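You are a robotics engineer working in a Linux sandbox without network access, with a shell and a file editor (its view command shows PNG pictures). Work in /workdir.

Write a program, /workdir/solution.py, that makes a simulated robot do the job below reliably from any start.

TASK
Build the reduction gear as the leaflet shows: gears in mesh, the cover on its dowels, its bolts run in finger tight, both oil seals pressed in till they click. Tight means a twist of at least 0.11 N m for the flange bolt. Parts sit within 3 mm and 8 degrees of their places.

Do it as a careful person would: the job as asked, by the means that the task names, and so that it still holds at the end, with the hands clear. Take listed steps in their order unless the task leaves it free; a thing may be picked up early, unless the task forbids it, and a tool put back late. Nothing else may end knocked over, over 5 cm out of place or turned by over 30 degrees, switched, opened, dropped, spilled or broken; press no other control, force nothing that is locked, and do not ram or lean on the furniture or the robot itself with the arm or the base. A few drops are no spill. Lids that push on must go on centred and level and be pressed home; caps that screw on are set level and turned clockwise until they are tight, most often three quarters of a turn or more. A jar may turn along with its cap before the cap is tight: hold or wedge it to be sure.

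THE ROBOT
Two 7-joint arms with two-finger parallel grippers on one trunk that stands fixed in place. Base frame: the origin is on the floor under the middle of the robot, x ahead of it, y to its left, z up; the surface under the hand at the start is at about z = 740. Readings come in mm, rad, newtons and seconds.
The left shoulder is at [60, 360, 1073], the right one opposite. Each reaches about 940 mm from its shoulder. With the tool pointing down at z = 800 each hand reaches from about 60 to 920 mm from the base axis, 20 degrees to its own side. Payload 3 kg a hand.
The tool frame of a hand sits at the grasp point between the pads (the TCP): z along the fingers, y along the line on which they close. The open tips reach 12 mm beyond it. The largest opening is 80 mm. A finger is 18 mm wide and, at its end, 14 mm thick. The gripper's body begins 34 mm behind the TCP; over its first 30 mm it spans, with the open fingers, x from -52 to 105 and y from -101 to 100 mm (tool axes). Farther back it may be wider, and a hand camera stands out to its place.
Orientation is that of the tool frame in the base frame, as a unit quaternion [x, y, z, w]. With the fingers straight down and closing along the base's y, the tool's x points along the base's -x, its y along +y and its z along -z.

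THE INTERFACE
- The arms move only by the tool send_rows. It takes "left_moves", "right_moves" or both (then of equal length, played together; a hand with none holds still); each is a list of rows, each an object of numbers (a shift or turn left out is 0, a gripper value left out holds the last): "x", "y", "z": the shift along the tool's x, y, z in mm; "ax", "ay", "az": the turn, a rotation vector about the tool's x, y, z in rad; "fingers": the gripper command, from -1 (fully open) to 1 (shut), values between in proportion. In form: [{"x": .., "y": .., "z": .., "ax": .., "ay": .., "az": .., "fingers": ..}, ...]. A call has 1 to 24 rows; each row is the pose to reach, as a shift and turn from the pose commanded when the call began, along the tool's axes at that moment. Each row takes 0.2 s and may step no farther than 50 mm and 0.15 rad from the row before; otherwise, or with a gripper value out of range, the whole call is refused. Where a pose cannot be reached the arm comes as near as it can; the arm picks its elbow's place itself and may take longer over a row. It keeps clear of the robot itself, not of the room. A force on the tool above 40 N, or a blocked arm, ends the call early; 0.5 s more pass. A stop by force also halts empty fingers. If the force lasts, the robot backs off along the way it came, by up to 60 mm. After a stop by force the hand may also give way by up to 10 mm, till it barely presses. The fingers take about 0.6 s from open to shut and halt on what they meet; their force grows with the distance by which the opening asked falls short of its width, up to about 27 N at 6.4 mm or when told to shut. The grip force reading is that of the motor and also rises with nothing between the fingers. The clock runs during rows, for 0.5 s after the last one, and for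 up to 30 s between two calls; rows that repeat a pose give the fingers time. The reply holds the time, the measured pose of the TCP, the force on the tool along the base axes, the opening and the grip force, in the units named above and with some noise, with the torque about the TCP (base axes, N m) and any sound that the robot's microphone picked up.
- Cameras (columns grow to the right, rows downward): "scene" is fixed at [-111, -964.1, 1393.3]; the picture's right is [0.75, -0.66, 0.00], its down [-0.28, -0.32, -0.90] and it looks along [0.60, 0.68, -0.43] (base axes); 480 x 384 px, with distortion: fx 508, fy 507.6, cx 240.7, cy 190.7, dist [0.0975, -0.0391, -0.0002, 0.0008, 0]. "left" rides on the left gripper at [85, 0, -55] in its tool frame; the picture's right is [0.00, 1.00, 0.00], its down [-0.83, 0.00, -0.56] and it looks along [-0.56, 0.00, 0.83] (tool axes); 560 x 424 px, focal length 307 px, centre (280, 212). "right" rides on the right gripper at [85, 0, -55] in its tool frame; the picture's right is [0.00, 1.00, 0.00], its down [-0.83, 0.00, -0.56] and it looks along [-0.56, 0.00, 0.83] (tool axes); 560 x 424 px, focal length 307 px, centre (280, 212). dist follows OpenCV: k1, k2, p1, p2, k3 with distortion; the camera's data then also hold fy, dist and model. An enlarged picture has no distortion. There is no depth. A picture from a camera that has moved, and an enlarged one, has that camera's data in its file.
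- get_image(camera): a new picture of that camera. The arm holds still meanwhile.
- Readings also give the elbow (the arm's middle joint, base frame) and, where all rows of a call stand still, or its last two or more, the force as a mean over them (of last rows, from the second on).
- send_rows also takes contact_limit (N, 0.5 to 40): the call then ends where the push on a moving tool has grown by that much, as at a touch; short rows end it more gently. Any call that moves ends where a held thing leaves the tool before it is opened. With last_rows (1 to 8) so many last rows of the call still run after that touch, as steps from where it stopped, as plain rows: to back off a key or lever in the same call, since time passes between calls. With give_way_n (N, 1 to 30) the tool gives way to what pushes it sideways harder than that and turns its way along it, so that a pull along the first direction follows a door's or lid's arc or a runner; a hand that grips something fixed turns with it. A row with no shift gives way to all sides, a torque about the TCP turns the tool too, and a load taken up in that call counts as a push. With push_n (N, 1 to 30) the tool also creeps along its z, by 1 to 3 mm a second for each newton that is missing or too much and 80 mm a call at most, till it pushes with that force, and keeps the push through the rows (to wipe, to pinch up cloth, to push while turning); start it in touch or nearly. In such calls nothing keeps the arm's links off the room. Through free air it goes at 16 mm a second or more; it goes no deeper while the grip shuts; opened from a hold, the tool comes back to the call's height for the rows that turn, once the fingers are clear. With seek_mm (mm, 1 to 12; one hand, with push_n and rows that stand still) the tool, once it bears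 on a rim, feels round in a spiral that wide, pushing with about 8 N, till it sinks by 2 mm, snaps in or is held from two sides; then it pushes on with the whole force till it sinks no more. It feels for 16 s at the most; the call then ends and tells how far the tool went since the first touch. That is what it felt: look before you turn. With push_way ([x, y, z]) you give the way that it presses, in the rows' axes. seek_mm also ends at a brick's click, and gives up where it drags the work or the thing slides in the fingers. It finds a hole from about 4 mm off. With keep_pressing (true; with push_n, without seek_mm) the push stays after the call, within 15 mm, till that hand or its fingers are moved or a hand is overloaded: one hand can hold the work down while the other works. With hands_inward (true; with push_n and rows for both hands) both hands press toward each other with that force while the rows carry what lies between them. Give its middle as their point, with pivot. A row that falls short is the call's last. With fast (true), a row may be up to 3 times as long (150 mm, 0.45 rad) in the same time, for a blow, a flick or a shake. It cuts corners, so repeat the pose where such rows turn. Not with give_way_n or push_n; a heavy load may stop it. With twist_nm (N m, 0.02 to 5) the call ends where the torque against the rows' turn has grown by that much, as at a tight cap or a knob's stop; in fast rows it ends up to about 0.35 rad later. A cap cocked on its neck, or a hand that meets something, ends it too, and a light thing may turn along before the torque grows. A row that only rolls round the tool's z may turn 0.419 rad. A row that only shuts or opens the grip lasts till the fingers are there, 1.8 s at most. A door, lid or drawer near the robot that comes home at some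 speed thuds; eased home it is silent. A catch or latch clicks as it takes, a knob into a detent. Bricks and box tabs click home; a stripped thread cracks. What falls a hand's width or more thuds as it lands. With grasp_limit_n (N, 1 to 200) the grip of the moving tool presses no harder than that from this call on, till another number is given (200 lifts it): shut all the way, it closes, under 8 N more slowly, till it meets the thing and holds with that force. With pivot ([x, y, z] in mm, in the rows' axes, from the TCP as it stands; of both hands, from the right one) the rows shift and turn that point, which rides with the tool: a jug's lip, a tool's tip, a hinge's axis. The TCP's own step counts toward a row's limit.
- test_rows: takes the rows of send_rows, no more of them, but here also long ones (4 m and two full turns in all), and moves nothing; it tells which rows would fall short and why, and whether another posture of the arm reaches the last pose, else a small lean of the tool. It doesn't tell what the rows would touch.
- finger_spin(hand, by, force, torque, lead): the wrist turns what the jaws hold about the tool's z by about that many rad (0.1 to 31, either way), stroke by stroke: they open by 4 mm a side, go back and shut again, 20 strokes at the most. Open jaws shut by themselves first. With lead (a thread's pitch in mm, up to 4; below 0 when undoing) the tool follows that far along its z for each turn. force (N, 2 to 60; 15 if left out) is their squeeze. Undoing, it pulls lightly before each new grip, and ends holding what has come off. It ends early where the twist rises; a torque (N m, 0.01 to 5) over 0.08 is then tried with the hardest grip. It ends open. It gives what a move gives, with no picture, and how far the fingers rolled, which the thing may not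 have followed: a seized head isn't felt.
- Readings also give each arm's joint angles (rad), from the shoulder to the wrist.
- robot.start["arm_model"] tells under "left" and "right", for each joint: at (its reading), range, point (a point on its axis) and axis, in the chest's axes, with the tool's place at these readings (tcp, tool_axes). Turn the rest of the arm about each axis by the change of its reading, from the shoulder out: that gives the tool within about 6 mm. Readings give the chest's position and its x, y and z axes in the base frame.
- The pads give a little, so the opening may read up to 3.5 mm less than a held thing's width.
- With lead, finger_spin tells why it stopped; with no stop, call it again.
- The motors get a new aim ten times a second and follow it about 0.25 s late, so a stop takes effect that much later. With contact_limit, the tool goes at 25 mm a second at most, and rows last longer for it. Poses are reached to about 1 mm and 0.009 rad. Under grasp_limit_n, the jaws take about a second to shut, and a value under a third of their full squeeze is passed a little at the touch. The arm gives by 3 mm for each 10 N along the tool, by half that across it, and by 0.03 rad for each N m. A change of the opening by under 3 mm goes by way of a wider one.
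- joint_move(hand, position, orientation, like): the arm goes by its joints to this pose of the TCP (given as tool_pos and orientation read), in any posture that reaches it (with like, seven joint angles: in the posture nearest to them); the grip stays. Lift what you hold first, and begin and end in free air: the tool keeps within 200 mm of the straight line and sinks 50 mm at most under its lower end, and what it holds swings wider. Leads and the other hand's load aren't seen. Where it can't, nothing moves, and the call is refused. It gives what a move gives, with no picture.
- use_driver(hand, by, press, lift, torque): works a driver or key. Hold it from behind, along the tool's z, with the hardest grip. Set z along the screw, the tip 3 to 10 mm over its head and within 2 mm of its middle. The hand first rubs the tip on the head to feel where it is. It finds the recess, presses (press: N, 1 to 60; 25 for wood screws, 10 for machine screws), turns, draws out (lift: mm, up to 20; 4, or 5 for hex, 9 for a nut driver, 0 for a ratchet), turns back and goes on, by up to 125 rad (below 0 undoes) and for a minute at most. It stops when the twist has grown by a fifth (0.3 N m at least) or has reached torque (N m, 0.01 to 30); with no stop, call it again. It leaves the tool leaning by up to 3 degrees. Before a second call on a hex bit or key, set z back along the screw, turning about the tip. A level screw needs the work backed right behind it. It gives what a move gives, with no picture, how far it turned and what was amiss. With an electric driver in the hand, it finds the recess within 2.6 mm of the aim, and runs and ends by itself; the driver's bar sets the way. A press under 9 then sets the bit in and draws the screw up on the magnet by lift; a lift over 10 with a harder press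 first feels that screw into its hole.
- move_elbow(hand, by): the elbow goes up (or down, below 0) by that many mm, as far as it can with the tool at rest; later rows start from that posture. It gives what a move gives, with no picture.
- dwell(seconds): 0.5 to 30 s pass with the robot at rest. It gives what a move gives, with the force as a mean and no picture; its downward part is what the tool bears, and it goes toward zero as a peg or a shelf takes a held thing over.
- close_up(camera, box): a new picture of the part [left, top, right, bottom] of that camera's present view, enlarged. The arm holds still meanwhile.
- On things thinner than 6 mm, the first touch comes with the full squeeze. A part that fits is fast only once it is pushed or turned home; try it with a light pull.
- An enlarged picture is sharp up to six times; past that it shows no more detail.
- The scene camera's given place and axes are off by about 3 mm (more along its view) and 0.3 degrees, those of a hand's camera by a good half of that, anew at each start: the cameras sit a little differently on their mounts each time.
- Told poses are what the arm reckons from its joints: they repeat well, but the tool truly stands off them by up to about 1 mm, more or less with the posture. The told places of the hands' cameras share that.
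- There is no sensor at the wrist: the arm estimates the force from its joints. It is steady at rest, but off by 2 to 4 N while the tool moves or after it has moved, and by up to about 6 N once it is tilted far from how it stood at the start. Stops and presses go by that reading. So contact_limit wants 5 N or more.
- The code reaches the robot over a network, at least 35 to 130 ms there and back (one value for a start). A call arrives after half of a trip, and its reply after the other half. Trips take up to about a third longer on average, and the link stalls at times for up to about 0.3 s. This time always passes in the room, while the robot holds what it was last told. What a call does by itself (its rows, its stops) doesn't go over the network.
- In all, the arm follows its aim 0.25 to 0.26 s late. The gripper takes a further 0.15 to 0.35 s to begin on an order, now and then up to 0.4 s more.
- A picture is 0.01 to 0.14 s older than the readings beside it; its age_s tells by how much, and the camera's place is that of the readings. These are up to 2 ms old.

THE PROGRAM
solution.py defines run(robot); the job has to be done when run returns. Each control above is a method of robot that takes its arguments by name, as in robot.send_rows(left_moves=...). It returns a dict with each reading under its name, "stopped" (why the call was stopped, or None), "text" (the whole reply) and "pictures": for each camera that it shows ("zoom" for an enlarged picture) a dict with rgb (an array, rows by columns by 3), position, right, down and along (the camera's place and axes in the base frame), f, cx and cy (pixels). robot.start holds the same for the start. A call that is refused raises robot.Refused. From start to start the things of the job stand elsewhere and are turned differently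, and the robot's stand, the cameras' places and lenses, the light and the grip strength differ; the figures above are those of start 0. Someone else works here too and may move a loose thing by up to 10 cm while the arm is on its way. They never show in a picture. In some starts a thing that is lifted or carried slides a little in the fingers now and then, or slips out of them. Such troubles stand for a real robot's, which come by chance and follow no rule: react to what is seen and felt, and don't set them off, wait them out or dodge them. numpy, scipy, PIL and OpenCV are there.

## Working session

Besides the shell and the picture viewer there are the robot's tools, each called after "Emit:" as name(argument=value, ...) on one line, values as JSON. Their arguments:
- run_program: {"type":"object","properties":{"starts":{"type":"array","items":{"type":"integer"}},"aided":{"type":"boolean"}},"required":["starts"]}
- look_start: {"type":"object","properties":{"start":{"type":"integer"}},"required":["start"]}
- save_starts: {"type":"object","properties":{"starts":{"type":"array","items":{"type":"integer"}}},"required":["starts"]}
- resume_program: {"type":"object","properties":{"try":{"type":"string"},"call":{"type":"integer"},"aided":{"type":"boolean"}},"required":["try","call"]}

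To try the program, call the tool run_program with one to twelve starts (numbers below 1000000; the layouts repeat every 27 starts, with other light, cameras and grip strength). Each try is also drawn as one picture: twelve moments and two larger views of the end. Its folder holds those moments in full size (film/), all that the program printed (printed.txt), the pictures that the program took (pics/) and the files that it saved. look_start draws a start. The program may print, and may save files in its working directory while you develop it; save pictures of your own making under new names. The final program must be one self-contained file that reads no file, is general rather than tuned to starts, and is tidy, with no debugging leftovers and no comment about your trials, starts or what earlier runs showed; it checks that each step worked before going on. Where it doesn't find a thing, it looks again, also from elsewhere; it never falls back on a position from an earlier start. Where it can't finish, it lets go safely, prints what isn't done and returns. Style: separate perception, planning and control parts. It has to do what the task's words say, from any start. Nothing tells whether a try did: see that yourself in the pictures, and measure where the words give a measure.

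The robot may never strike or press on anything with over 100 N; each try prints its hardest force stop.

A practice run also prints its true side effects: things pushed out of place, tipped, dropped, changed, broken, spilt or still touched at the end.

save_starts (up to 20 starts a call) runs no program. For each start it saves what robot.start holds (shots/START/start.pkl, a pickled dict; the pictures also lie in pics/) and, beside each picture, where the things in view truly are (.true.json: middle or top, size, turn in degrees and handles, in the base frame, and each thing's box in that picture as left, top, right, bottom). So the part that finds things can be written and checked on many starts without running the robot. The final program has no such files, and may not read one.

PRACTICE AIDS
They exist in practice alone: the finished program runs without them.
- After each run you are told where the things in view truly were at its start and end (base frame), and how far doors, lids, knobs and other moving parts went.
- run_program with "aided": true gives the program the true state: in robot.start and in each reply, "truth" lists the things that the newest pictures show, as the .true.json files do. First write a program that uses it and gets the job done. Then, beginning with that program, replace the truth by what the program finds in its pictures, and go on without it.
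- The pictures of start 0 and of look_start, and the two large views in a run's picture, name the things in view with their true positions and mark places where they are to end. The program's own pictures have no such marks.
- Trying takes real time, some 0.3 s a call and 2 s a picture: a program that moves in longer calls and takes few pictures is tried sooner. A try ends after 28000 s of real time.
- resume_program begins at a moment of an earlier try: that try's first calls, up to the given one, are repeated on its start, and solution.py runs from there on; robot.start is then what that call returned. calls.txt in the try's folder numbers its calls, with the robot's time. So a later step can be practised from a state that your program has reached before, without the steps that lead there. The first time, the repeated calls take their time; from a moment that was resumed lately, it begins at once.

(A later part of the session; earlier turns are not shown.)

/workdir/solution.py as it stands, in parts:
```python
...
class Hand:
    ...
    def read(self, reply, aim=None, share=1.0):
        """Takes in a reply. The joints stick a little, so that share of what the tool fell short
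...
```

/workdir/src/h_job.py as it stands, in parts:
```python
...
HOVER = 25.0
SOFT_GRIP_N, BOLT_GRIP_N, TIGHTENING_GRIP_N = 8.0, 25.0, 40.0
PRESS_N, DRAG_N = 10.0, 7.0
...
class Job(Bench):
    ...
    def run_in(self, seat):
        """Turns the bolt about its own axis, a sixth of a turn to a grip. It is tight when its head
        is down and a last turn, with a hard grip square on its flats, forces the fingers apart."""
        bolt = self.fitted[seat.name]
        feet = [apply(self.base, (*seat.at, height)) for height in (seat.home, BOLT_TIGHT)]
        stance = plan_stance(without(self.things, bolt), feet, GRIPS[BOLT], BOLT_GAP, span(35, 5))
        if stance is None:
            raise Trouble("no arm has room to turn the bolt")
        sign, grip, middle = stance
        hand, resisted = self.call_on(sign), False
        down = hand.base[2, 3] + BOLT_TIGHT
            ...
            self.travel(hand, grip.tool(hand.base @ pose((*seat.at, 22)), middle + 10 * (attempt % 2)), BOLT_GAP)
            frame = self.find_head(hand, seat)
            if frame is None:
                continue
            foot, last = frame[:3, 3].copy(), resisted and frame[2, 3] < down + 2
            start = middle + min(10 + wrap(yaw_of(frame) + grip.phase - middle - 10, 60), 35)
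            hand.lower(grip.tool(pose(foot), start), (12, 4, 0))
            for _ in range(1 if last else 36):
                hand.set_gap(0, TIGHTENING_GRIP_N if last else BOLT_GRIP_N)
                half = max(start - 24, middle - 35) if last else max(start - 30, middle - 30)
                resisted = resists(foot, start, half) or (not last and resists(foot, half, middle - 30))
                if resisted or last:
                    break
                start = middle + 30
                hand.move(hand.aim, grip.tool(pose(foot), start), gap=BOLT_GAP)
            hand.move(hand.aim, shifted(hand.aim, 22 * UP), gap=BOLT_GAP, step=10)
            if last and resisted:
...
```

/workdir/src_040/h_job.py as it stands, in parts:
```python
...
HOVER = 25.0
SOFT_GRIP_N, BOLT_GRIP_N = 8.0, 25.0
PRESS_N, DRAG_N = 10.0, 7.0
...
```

Emit:
resume_program(try="043_start93", call=526)

```text
start 93: the program ran to its end; ended at 1035 s after 154 calls; force stops 0; side effects: none; picture: runs/044_start93/film.png
truly, at the start (base frame, mm): shaft bearing middle [646.0, 81.0, 745.0], turned -72.0 degrees; shaft bearing middle [681.0, 163.0, 745.0], turned -105.0 degrees; shaft bearing middle [617.0, 212.0, 745.0], turned -106.0 degrees; shaft bearing middle [727.0, 220.0, 745.0], turned -92.0 degrees; shaft bearing middle [593.0, 307.0, 745.0], turned -119.0 degrees; shaft bearing middle [659.0, 304.0, 745.0], turned -111.0 degrees; long pinion shaft middle [869.0, 298.0, 788.0], turned -111.0 degrees; short pinion shaft middle [824.0, 183.0, 771.0], turned -111.0 degrees; output shaft middle [846.0, 241.0, 788.0], turned -111.0 degrees; large gear middle [712.0, 431.0, 747.0], turned -82.0 degrees; large gear middle [811.0, 433.0, 747.0], turned -120.0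 degrees; spacer sleeve middle [720.0, -325.0, 747.0], turned -121.0 degrees; gear cover middle [894.0, -242.0, 776.0], turned -86.0 degrees; dowel pin middle [639.0, -72.0, 758.0], turned -77.0 degrees; dowel pin middle [649.0, -115.0, 758.0], turned -77.0 degrees; flange bolt middle [760.0, -176.0, 779.0], turned -95.0 degrees
truly, at the end (base frame, mm): shaft bearing middle [790.0, 0.0, 764.0], turned -72.0 degrees; shaft bearing middle [790.0, -38.0, 764.0], turned -144.0 degrees; shaft bearing middle [790.0, -38.0, 807.0], turned -130.0 degrees; shaft bearing middle [790.0, 0.0, 807.0], turned -146.0 degrees; shaft bearing middle [790.0, 38.0, 807.0], turned -139.0 degrees; shaft bearing middle [790.0, 38.0, 764.0], turned -80.0 degrees; long pinion shaft middle [790.0, 38.0, 803.0], turned -129.0 degrees; short pinion shaft middle [790.0, 0.0, 786.0], turned -123.0 degrees; output shaft middle [790.0, -38.0, 803.0], turned 161.0 degrees; large gear middle [790.0, -39.0, 779.0], turned 160.0 degrees; large gear middle [790.0, 0.0, 794.0], turned 177.0 degrees; gear cover middle [787.0, -5.0, 800.0], turned -90.0 degrees; dowel pin middle [790.0, 72.0, 764.0], turned -110.0 degrees; dowel pin middle [746.0, -20.0, 764.0], turned -81.0 degrees; flange bolt middle [790.0, -82.0, 792.0], turned -64.0 degrees; flange bolt middle [756.0, -224.0, 779.0], turned -95.0 degrees
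```

```bash
cd /workdir; cut -c1-260 runs/044_start93/log.txt | grep -v " lower err\| bolt bolt"
```

```text
YAW begin 1.3 z -5.74
  542 gap 0 -> 12.3 gf 21.0 F [ 1.3 -0.1 -0.7]
  stroke 12.3 13.9 21.0 [0.0, -0.06, -0.27]
YAW stroke 1.0 z -5.98
  550 gap 0 -> 12.3 gf 21.4 F [ 1.8 -1.1 -1.4]
  stroke 12.3 13.9 20.9 [-0.05, -0.14, -0.11]
YAW stroke 0.3 z -5.79
  558 gap 0 -> 12.3 gf 20.8 F [ 1.1 -0.1 -1.2]
  stroke 12.3 13.9 21.0 [0.06, 0.04, 0.07]
YAW stroke -0.6 z -5.84
  566 gap 0 -> 12.3 gf 21.1 F [-0.9 -1.9 -1.1]
  stroke 12.3 13.9 20.9 [-0.02, -0.15, -0.11]
YAW stroke -1.1 z -5.62
  turn 2 open [-0.18, -0.15, -0.2, -0.12, -0.32, -0.18, -0.01, -0.24] shut [-0.01, -0.02, -0.08, -0.06, -0.09, 0.01, -0.06, -0.23] diff 0.107
  turn 4 open [-0.16, -0.09, -0.11, -0.08, -0.21, -0.25, -0.01, -0.3] shut [0.08, 0.03, -0.11, -0.05, 0.03, 0.01, -0.07, -0.1] diff 0.129
  turn 6 open [-0.09, -0.24, -0.04, -0.15, -0.2, -0.03, -0.13, -0.23] shut [0.04, -0.09, -0.05, 0.04, 0.17, 0.0, -0.06, 0.08] diff 0.155
  turn 8 open [-0.08, -0.31, 0.02, -0.21, -0.09, -0.1, -0.08, -0.21] shut [-0.05, -0.1, 0.01, 0.06, 0.04, -0.01, 0.06, 0.06] diff 0.141
  turn 11 open [-0.11, -0.3, -0.11, -0.28, -0.2, -0.22, -0.15, -0.28] shut [0.05, -0.05, -0.12, -0.05, -0.02, -0.08, -0.08, 0.12] diff 0.178
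YAW measure -4.1 z -5.5
  685 gap 0 -> 12.3 gf 21.2 F [-0.4 -1.7 -0.5]
  stroke 12.3 13.9 20.4 [0.23, -0.16, -0.15]
YAW stroke -4.2 z -5.8
Stopped: experiment over.
Not done: lower middle bearing, lower output bearing, lower input bearing, left dowel, near dowel, middle shaft, output shaft, lower gear, upper gear, sleeve, input shaft, upper middle bearing, upper output bearing, upper input bearing, cover, right bolt, near
END call 690 t 1035.0 wall 337
```

```bash
cd /workdir; for s in 92 93 94 95 96 97 98 99 100 108 109 110; do echo "$s max $(grep -o 'gf [0-9.]*' runs/043_start$s/log.txt | sort -k2 -n | tail -1): $(grep -B1 'stroke gap' runs/043_start$s/log.txt | grep -o 'gf [0-9.]*' | tr '\n' ' ')"; done
```

```text
92 max gf 33.4: gf 32.8 gf 32.9 gf 32.7 
93 max gf 21.8: gf 20.7 gf 20.9 gf 20.3 
94 max gf 37.4: gf 37.0 gf 37.0 gf 37.1 
95 max gf 26.4: gf 25.7 gf 26.1 gf 25.6 
96 max gf 23.6: gf 23.2 gf 23.4 gf 23.1 
97 max gf 27.6: gf 26.7 gf 27.4 gf 27.2 
98 max gf 37.5: gf 37.0 gf 37.1 gf 37.5 
99 max gf 33.6: gf 32.8 gf 33.2 gf 32.9 
100 max gf 41.3: gf 41.1 gf 40.7 gf 40.8 
108 max gf 41.6: gf 40.8 gf 41.2 gf 41.0 
109 max gf 38.5: gf 38.0 gf 38.4 gf 37.3 
110 max gf 36.6: gf 36.4 gf 36.3 gf 36.3 
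```

```bash
cd /workdir; python - <<'EOF'
p='src/h_job.py'; s=open(p).read()
s=s.replace("SOFT_GRIP_N, BOLT_GRIP_N, TIGHTENING_GRIP_N = 8.0, 25.0, 40.0","SOFT_GRIP_N, BOLT_GRIP_N = 8.0, 25.0")
s=s.replace("TIGHTENING_GRIP_N if last","FULL_GRIP_N if last")
s=s.replace("with a hard grip square on its flats","with the hardest grip square on its flats")
open(p,'w').write(s)
EOF
diff src_040/h_job.py src/h_job.py; python dev/t_names.py; dev/build.sh; awk 'length>120' solution.py | wc -l; grep -n "open(\|pickle\|truth\|print(\|import " solution.py; sed -n 1,40p solution.py; grep -n "#" solution.py | grep -v "# ====" | cut -c1-150
```

```text
502c502
<         is down and a turn that starts square on its flats forces the fingers apart."""
---
>         is down and a last turn, with the hardest grip square on its flats, forces the fingers apart."""
525c525
<                 hand.set_gap(0, BOLT_GRIP_N)
---
>                 hand.set_gap(0, FULL_GRIP_N if last else BOLT_GRIP_N)
unused ['run']
unused local edges {'eye'}
unused local matches {'score'}
unused local azimuths {'frame'}
longest line 120 lines >120: 0
2411 solution.py
0
11:import re
12:from collections import Counter
13:from contextlib import suppress
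14:from dataclasses import dataclass, field, replace
15:from functools import cached_property, lru_cache
16:from itertools import islice, product
18:import cv2
19:import numpy as np
20:from scipy.optimize import least_squares
21:from scipy.spatial.transform import Rotation
2375:                print(f"{seat.name}: {trouble}")
2397:                print(f"while withdrawing: {trouble}")
2408:        print(f"Stopped: {trouble}.")
2411:    print(f"Not done: {', '.join(undone)}." if undone else "The gear is built.")
"""Builds the two-stage reduction gear of the leaflet with two arms.

The hand cameras find the base and the parts by fitting the edges of their shapes. Each part is then
looked at closely, picked, checked in the fingers, lowered into its seat by feel and seen to sit
there. A part that was moved or has slipped is searched for and taken from where it lies.

In order: geometry, the shapes of the parts, perception, planning, control, and the job that uses
them. Lengths are in mm, forces in N, and angles in degrees unless a name says rad.
A pose is a 4x4 matrix; a part's own frame sits in the middle of its foot, with z up its axis.
"""
import re
from collections import Counter
from contextlib import suppress
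from dataclasses import dataclass, field, replace
from functools import cached_property, lru_cache
from itertools import islice, product

import cv2
import numpy as np
from scipy.optimize import least_squares
from scipy.spatial.transform import Rotation

# ======================================================================================
# Geometry
# ======================================================================================

UP = np.array([0.0, 0.0, 1.0])


def pose(position=(0, 0, 0), rotation=None):
    result = np.eye(4)
    result[:3, 3] = position
    if rotation is not None:
        result[:3, :3] = rotation
    return result


def turn(vector_rad):
    return Rotation.from_rotvec(vector_rad).as_matrix()

24:# Geometry
128:# Shapes
385:# Places on the housing's base, seen from its middle pocket, with z = 0 on its face.
454:# A finger in steps from its tip: half its width, its inner and outer face, its back and front end.
464:# Perception: pictures and edge fitting
787:# Perception: finding things on the table
1061:# Planning
1493:# Planning: the leaflet
1545:# For a lying part: where along it the fingers may take it, with its width there.
1554:# Grips so aslant from the side of a lying part's head that the hand can tip it upright.
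1641:# Control
1791:# The job
1801:# The left hand's views, mirrored for the right: of the table (x, y, lean), and of the base
1802:# (azimuth, lean, distance, how far to the left of its middle).
1845:    # ---- getting about
1898:    # ---- looking round
2043:    # ---- taking and leaving
2151:    # ---- putting a part in
2214:    # ---- making sure that it is home
2278:    # ---- running a bolt in
2325:    # ---- the steps
```

```bash
cd /workdir; sed -n 282,330p src/h_job.py; cat src/e_survey.py
```

```text
        self.travel(hand, shifted(tool, way_out), grip.opening)
        part.misses.append(tool)
        if not (hand.reaches(shifted(tool, 4 * unit(way_out)), 1.5, 8) and hand.reaches(tool, 1.8, 8)):
            raise Trouble(f"the fingers met something beside the {part.kind.name}")
        held = inverse(hand.tool) @ part.frame
        hand.set_gap(0, SOFT_GRIP_N if part.kind is SEAL else FULL_GRIP_N)
        if not -4.5 < hand.gap - grip.width < 2:
            part.stray = True
            raise Trouble(f"the fingers did not close on the {part.kind.name}")
        self.things.remove(part)
        hand.load = Load(part.kind, shifted(held, (0, -apply(held, grip.centre)[1], 0)), grip, hand.gap)
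        hand.nudge((32 if part.rack else 12) * UP, step=12)

    def shove(self, hand, move):
        """Pushes or drags the part along with the shut fingers."""
        part, start, push = move.part, move.pick, move.target[:3, 3] - move.part.foot
        self.travel(hand, shifted(start, HOVER * UP), 0)
        part.misses.append(start)
        part.stray = True
        high = hand.lower(start, (5, -3 if move.drag else 0), limit=8)
        if move.drag:
            hand.push_down(DRAG_N, push)
            part.frame = move.target
        elif high < 2:
            hand.move(shifted(start, push + 4 * unit(push)), contact_limit=8, step=5)
            part.frame = shifted(part.frame, unit(push) * max(apart(hand.place, start[:3, 3]) - 4, 0))
            hand.nudge(-3 * unit(push))
        hand.nudge(HOVER * UP, step=12)

    def let_go(self, hand, least_rise=0.0):
        shape, grip = hand.load.shape, hand.load.grip
        rise = shape.radius + 12 if lies(hand.tool @ hand.load.held) else shape.height - grip.height + 12
        hand.set_gap(grip.loose)
        hand.nudge(max(rise, least_rise) * UP, step=15)

    def set_down(self, hand, tool):
        """Leaves the held part on the table, with the tool at that pose."""
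        shape = hand.load.shape
        self.travel(hand, shifted(tool, HOVER * UP))
        hand.lower(tool, (4, -0.5))
        frame = hand.tool @ hand.load.held
        place = np.array([*apply(frame, shape.middle)[:2], TABLE])
        self.things.append(Thing(shape, shape.resting(place, frame), stray=shape.slim))
        self.let_go(hand)

    def put_aside(self, hand):
        """Leaves the held part at the nearest place on the table that has room for the hand."""
        load, scene = hand.load, Scene(self.things)
        stops = free_stops(self.things, Thing(load.shape, hand.tool @ load.held), (0, 30, -30))


# ======================================================================================
# Perception: finding things on the table
# ======================================================================================

PLAN_LOW, PLAN_HIGH = np.array([460.0, -660.0]), np.array([1100.0, 660.0])


class Plan:
    """The views laid onto a level plane, as one map for each tone. Where any view shows the
    table, nothing else can be."""

    UNSEEN = 0.4

    def __init__(self, views, height, cell, names):
        rim = np.vstack([view.on_plane(view.size * [(0, 0), (0, 1), (1, 0), (1, 1)], height)[:, :2] for view in views])
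        xs, ys = (np.arange(low, high, cell) for low, high in zip(np.maximum(rim.min(axis=0), PLAN_LOW),
                                                                   np.minimum(rim.max(axis=0), PLAN_HIGH)))
        self.points = np.stack(np.meshgrid(xs, ys, [height], indexing="ij"), axis=-1)[:, :, 0]
        self.maps = {name: np.full(self.points.shape[:2], -1, np.float32) for name in ("table", *names)}
        for view in views:
            pixels = view.project(self.points)
            seen = sample(view.free_pixels, pixels) > 0.99
            for name, values in self.maps.items():
                np.maximum(values, sample(view.tones[name], pixels), out=values, where=seen)
        bare = self.maps["table"]
        self.maps = {name: np.where(bare < 0, self.UNSEEN, bare if name == "table" else np.minimum(values, 1 - bare))
                     for name, values in self.maps.items()}


@dataclass
class Pattern:
    """How a thing looks from above, in the plane at that height over the table. Each mark is a
    tone with a test of the thing's own (x, y) that tells where the tone must be."""
    height: float
    marks: list
    reach: float
    yaws: tuple = (0.0,)
    cell: float = 1.0

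    def matches(self, views):
        """Poses on the table with their scores, the best first."""
        plan = Plan(views, TABLE + self.height, self.cell, [tone for tone, _ in self.marks])
        steps = span(self.reach, self.cell)
        grid = np.stack(np.meshgrid(steps, steps, indexing="ij"), axis=-1)
        scores = np.ones((len(self.yaws), *plan.points.shape[:2]), np.float32)
        for score, yaw in zip(scores, self.yaws):
            for tone, covers in self.marks:
                kernel = covers(grid @ about_z(yaw)[:2, :2]).astype(np.float32)
                score *= cv2.filter2D(plan.maps[tone], -1, kernel / kernel.sum(), borderType=cv2.BORDER_REPLICATE)
        best = cv2.GaussianBlur(scores.max(axis=0), (0, 0), 1.0)
        peaks = np.argwhere((best > 0.3) & (best == cv2.dilate(best, np.ones((15, 15)))))
        found = [Fit(upright((*plan.points[i, j, :2], TABLE), self.yaws[scores[:, i, j].argmax()]), float(best[i, j]))
                 for i, j in peaks]
        return sorted(found, key=lambda fit: -fit.score)


def band(block, inner, outer):
    """A test for points that lie between those distances from the block's outline."""
    return lambda xy: (block.outside(xy) >= inner) & (block.outside(xy) <= outer)


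def strip(x_range, y_range):
    """A test for points within the ranges, on either side of the x axis."""
    return lambda xy: ((xy[..., 0] > x_range[0]) & (xy[..., 0] < x_range[1])
                       & (np.abs(xy[..., 1]) >= y_range[0]) & (np.abs(xy[..., 1]) < y_range[1]))


def ring_pattern(height, tone, radii, ground, ground_radii):
    centre = disc(0, 0)
    return Pattern(height, [(tone, band(centre, *radii)), (ground, band(centre, *ground_radii))], ground_radii[1])


def slab_pattern(block, tone):
    x, y = block.half
    marks = [(tone, band(block, -9, -1)), ("table", band(block, 2, 8)), ("table", strip((-x, x), (y + 2, y + 9)))]
    return Pattern(block.top, marks, np.hypot(x, y) + 9, tuple(span(90, 3)[1:]), 2.5)


PATTERNS = {
    BEARING: ring_pattern(6, "grey", (8, 15.5), "table", (20, 24)),
    GEAR: ring_pattern(8, "grey", (13, 26), "table", (32, 37)),
    SEAL: ring_pattern(7, "red", (7.5, 12.5), "table", (17, 21)),
    SLEEVE: ring_pattern(12, "brass", (6.5, 8.5), "table", (16, 21)),
    COVER: ring_pattern(73, "brass", (0, 4.5), "grey", (8, 12)),
    FIXTURE: slab_pattern(FIXTURE.blocks[0], "copper"),
    **{rack: slab_pattern(rack.blocks[0], "cream") for rack in RACKS},
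    LEAFLET: Pattern(0, [("thing", strip((2, 30), (0, 205))), ("table", strip((-12, -3), (0, 205))),
                         ("table", strip((-10, 6), (216, 236)))], 240, tuple(span(45, 3)), 3.0)}


def spot(views, shape, least=0.7):
    """Where small things of that shape show in any one of the views, the surest first."""
    matches = sorted((fit for view in views for fit in PATTERNS[shape].matches([view])), key=lambda fit: -fit.score)
    found = []
    for fit in matches:
        new = all(apart(fit.frame[:3, 3], other.frame[:3, 3]) > 1.6 * shape.radius for other in found)
        if new and fit.score > least:
            found.append(fit)
    return found


def find_base(views):
    """The pose of the housing's base, roughly, or None."""
    for plate in PATTERNS[FIXTURE].matches(views)[:1]:
        view = min(views, key=lambda view: apart(view.eye, plate.frame[:3, 3]))
        guesses = spun(shifted(plate.frame, BASE_HEIGHT * UP), (0, 180))
        fits = [best_fit([view], BASE, spun(guess, span(4, 2)), level_shifts(14, 2), 2,
                         Belief(guess, (9, 9, 1), (0.2, 0.2, 5))) for guess in guesses]
        best = max(fits, key=lambda fit: fit.score)
        if best.score > 0.5:
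            return upright((*best.frame[:2, 3], TABLE + BASE_HEIGHT), yaw_of(best.frame))
    return None


def find_racks(views):
    """The poses of the racks that show, by kind; the y axis of each points to the robot's left."""
    found = {}
    for rack in RACKS:
        for fit in PATTERNS[rack].matches(views):
            taken = any(other.blocks[0].outside(apply(inverse(frame), fit.frame[:3, 3])[:2]) < 10
                        for other, frame in found.items())
            if fit.score > 0.5 and not taken:
                found[rack] = fit.frame
                break
    return found


def find_leaflet(views, base):
    """The pose of the middle of the leaflet's front edge, or None."""
    behind = [fit for fit in PATTERNS[LEAFLET].matches(views) if fit.frame[0, 3] > base[0, 3] + 70]
    return behind[0].frame if behind else None


def find_cover(views):
    """The cover's pose, from its brass plug and its bosses, or None."""
    for plug in spot(views, COVER)[:2]:
        view = min(views, key=lambda view: apart(view.eye, plug.frame[:3, 3]))
        belief = Belief(plug.frame, (5, 5, 1), (0.3, 0.3, 1000), pivot=UP * COVER.height)
        fit = best_fit([view], COVER, spun(plug.frame, range(0, 360, 3)), level_shifts(4, 2), 2, belief, tries=4)
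        if fit.score > 0.4:
            return fit.frame
    return None


def match_flats(view, shape, frame, others=()):
    """Teeth look the same after each pitch: turns the pose by as many as make its hexagon fit."""
    if shape not in FLATS:
        return frame
    belief = Belief(frame, (0.2, 0.2, 0.2), (0.01, 0.01, 1000), UP * FLATS[shape].height)
    flats = best_fit([view], FLATS[shape], spun(frame, range(0, 60, 3)), level_shifts(0, 1), 0.5, belief, others)
    pitches = np.arange(TEETH[shape]) * 360 / TEETH[shape]
    misfits = np.abs(wrap(yaw_of(frame) + pitches - yaw_of(flats.frame), 60))
    return frame @ upright((0, 0, 0), pitches[misfits.argmin()])


def fit_standing(view, shape, frame):
    """Fits a part that stands upright near the pose, seen from straight above."""
    belief = Belief(frame, (8, 8, 0.4), (0.3, 0.3, 1000 if shape.period else 0.01), pivot=UP * shape.height)
    yaws = span(4, 1) if shape is COVER else np.arange(0, max(shape.period, 1), 2.0)
    coarse = best_fit([view], shape, spun(frame, yaws[::2]), level_shifts(8, 1), 1, belief, tries=4)
    frame = upright(apply(coarse.frame, belief.pivot) - belief.pivot, yaw_of(coarse.frame))
    fine = best_fit([view], shape, spun(frame, yaws), level_shifts(0.5 if shape.period else 1.5, 0.5), 0.5, belief)
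    return max(coarse, fine, key=lambda fit: fit.score)


def find_fallen(view, before, excused, shape, places):
    """Those of the places where something of about that size has turned up since the earlier view.
    excused holds the corners of the things that are known to have come or gone."""
    mask = np.float32(view.changes(before) * view.tones[{SLEEVE: "brass", SEAL: "red"}.get(shape, "grey")])
    pixels, found = view.project(places), []
    for corners in excused:
        cv2.fillConvexPoly(mask, cv2.convexHull(np.round(view.project(corners)).astype(np.int32)), 0)
    blur = 0.55 * shape.size * view.scale(view.on_plane(view.centre, TABLE))
    density = cv2.GaussianBlur(cv2.morphologyEx(mask, cv2.MORPH_OPEN, np.ones((2, 2))), (0, 0), blur)
    for row, column in np.argwhere((density > 0.04) & (density == cv2.dilate(density, np.ones((21, 21))))):
        in_line = places[np.abs(pixels - (column, row)).max(axis=1) < 2]
        if len(in_line):
            found.append(Fit(pose(in_line[in_line[:, 2].argmax()] - shape.middle), density[row, column]))
    return found


def fallen_attitudes(shape):
    """Rotations near one of which a part comes to rest: upright, leaning or lying."""
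    if shape is COVER:
        return [about_z(yaw) for yaw in range(0, 360, 15)]
    counts = {0: 1, 28: 6, 56: 10, 84: 12, 112: 12 * (shape.slim and shape not in REVERSIBLE)}
    return [swing(UP, turn((0, np.radians(tilt), 0)) @ UP @ about_z(angle))
            for tilt, count in counts.items() for angle in np.linspace(0, 360, count, endpoint=False)]


def tilted(shape, yaws, tilts):
    """Poses of the shape, turned by each yaw and then about its middle by each tilt."""
    return np.array([turned(frame, turn(np.radians(tilt)), shape.middle)
                     for frame in spun(np.eye(4), yaws) for tilt in tilts])


def fit_stray(views, shape, guess, credit):
    """Fits a part in two close views. It rests near the guess, but at any height and maybe in any
    attitude; credit tells of a pose how well the part could rest in it, from 0 to 1."""
    middle, fits = apply(guess, shape.middle), []
    shifts = np.vstack([level_shifts(min(8 + shape.size / 3, 21), 3) + height * UP for height in span(24, 3)])
    step = np.clip(180 / shape.size, 4.5, 9)
    tilts = tilted(shape, span(7, 3.5) if shape.rough.period else [0], level_shifts(18, step))
    nods = tilted(shape, [0], level_shifts(step * 2 / 3, step / 3))
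    nudges = np.array(list(product(span(4, 1), repeat=3)))

    def polished(frame):
        near = Belief(frame, (5,) * 3, (10,) * 3, shape.middle)
        frame = best_fit(views, shape.rough, frame @ nods, nudges, 1, near).frame
        rolls = spun(frame, range(0, int(shape.period), 6)) if shape.slim and shape.period else [frame]
        fit = max((refine(views, shape, roll, Belief(roll, (2,) * 3, (4,) * 3, shape.middle), reaches=(4, 3, 2, 2))
                   for roll in rolls), key=lambda fit: fit.score)
        return Fit(fit.frame, fit.score * credit(fit.frame))

    for frame in [guess, *(pose(middle - rotation @ shape.bulk, rotation) for rotation in fallen_attitudes(shape))]:
        belief = Belief(frame, (15,) * 3, (20,) * 3, shape.middle)
        fit = best_fit(views, shape.rough, belief.frame @ tilts, shifts, 3, belief)
        fits.append(Fit(fit.frame, fit.score * credit(fit.frame)))
        if fits[0].score > 0.6:
            break
    fits.sort(key=lambda fit: -fit.score)
    best = max((polished(fit.frame) for fit in fits[:4] if fit.score > fits[0].score - 0.12), key=lambda fit: fit.score)
    if shape in REVERSIBLE and best.frame[:3, 2] @ (guess[:3, 2] - (0.5, 0, 0)) < 0:
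        best.frame = best.frame @ pose(shape.height * UP, turn((np.pi, 0, 0)))
    return best


def settle(views, shape, frame, floor):
    """Pictures tell heights less well than places: a part that about rests on a level top at the
    height floor is taken to do so."""
    rest = shape.resting(np.array([*apply(frame, shape.middle)[:2], floor]), frame)
    if np.linalg.norm(apply(rest, shape.skin) - apply(frame, shape.skin), axis=1).max() > 5:
        return frame
    belief = Belief(rest, (3, 3, 0.05), (0.05, 0.05, 5 if lies(frame) or shape.period else 0.01), shape.middle)
    return refine(views, shape, rest, belief, reaches=(4, 3, 2)).frame


def fit_held(view, shape, held, grip_height, spin):
    """Fits a part between the fingers: where it was gripped, unless the picture clearly shows that
    it slid down or swung about the pads. spin is how far its yaw may be off; held and the result
    are in the tool's frame."""
    frame, closing = view.tool @ held, view.tool[:3, 1]
    pivot, axes = UP * grip_height, np.array([np.cross(closing, UP), closing, UP]).T
    spins, spin = (span(spin, 2), spin) if shape.period else ([0], 0.01)
    firm = Belief(frame, (0.2, 0.4, 0.4), (0.5, 0.3, spin), pivot, axes)
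    slack = Belief(frame, (0.7, 0.4, 3), (1, 4, spin), pivot, axes)
    still = refine([view], shape, frame, firm, reaches=(4, 3, 2, 2, 2))
    swung = [turned(guess, turn(closing * np.radians(tilt)), apply(frame, pivot))
             for tilt in span(9, 1.5) for guess in spun(frame, spins)]
    slid = best_fit([view], shape, swung, np.outer(range(-8, 3), UP), 1, slack)
    fit = slid if slid.score > still.score + 0.06 else still
    return Fit(inverse(view.tool) @ fit.frame, fit.score)


def fit_seated(view, shape, frame, heights, others):
    """Fits a part on the axis of the pose, at one of the heights over it and at any yaw."""
    if shape is BOLT:
        return fit_bolt(view, frame, heights, others)
    yaws = span(6 if shape.period > 60 else shape.period / 2, 2)
    belief = Belief(frame, (0.2, 0.2, 5), (1, 1, 100 if shape.period else 0.01))
    fit = best_fit([view], shape, spun(frame, yaws), np.outer(heights, UP), 1, belief, others)
    return fit if shape is GEAR else Fit(match_flats(view, shape, fit.frame, others), fit.score)


def fit_bolt(view, frame, heights, others):
    """Fits the head of a bolt that has play in its hole, at one of the heights over the pose;
    returns the upright pose under that head."""
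    head = UP * 65
    belief = Belief(frame, (0.6, 0.6, 5), (0.3, 0.3, 100), head)
    shifts = np.vstack([level_shifts(1, 0.5) + height * UP for height in heights])
    fit = best_fit([view], BOLT, spun(frame, span(30, 3)), shifts, 0.7, belief, others)
    return Fit(upright(apply(fit.frame, head) - head, yaw_of(fit.frame)), fit.score)
```

```bash
cd /workdir; rm -rf src_045; cp -r src src_045; cp solution.py src_045/solution_clean.txt; tail -3 solution.py
```

```text
    job.withdraw()
    undone = [seat.name for seat in SEATS if seat.name not in job.done]
    print(f"Not done: {', '.join(undone)}." if undone else "The gear is built.")
```

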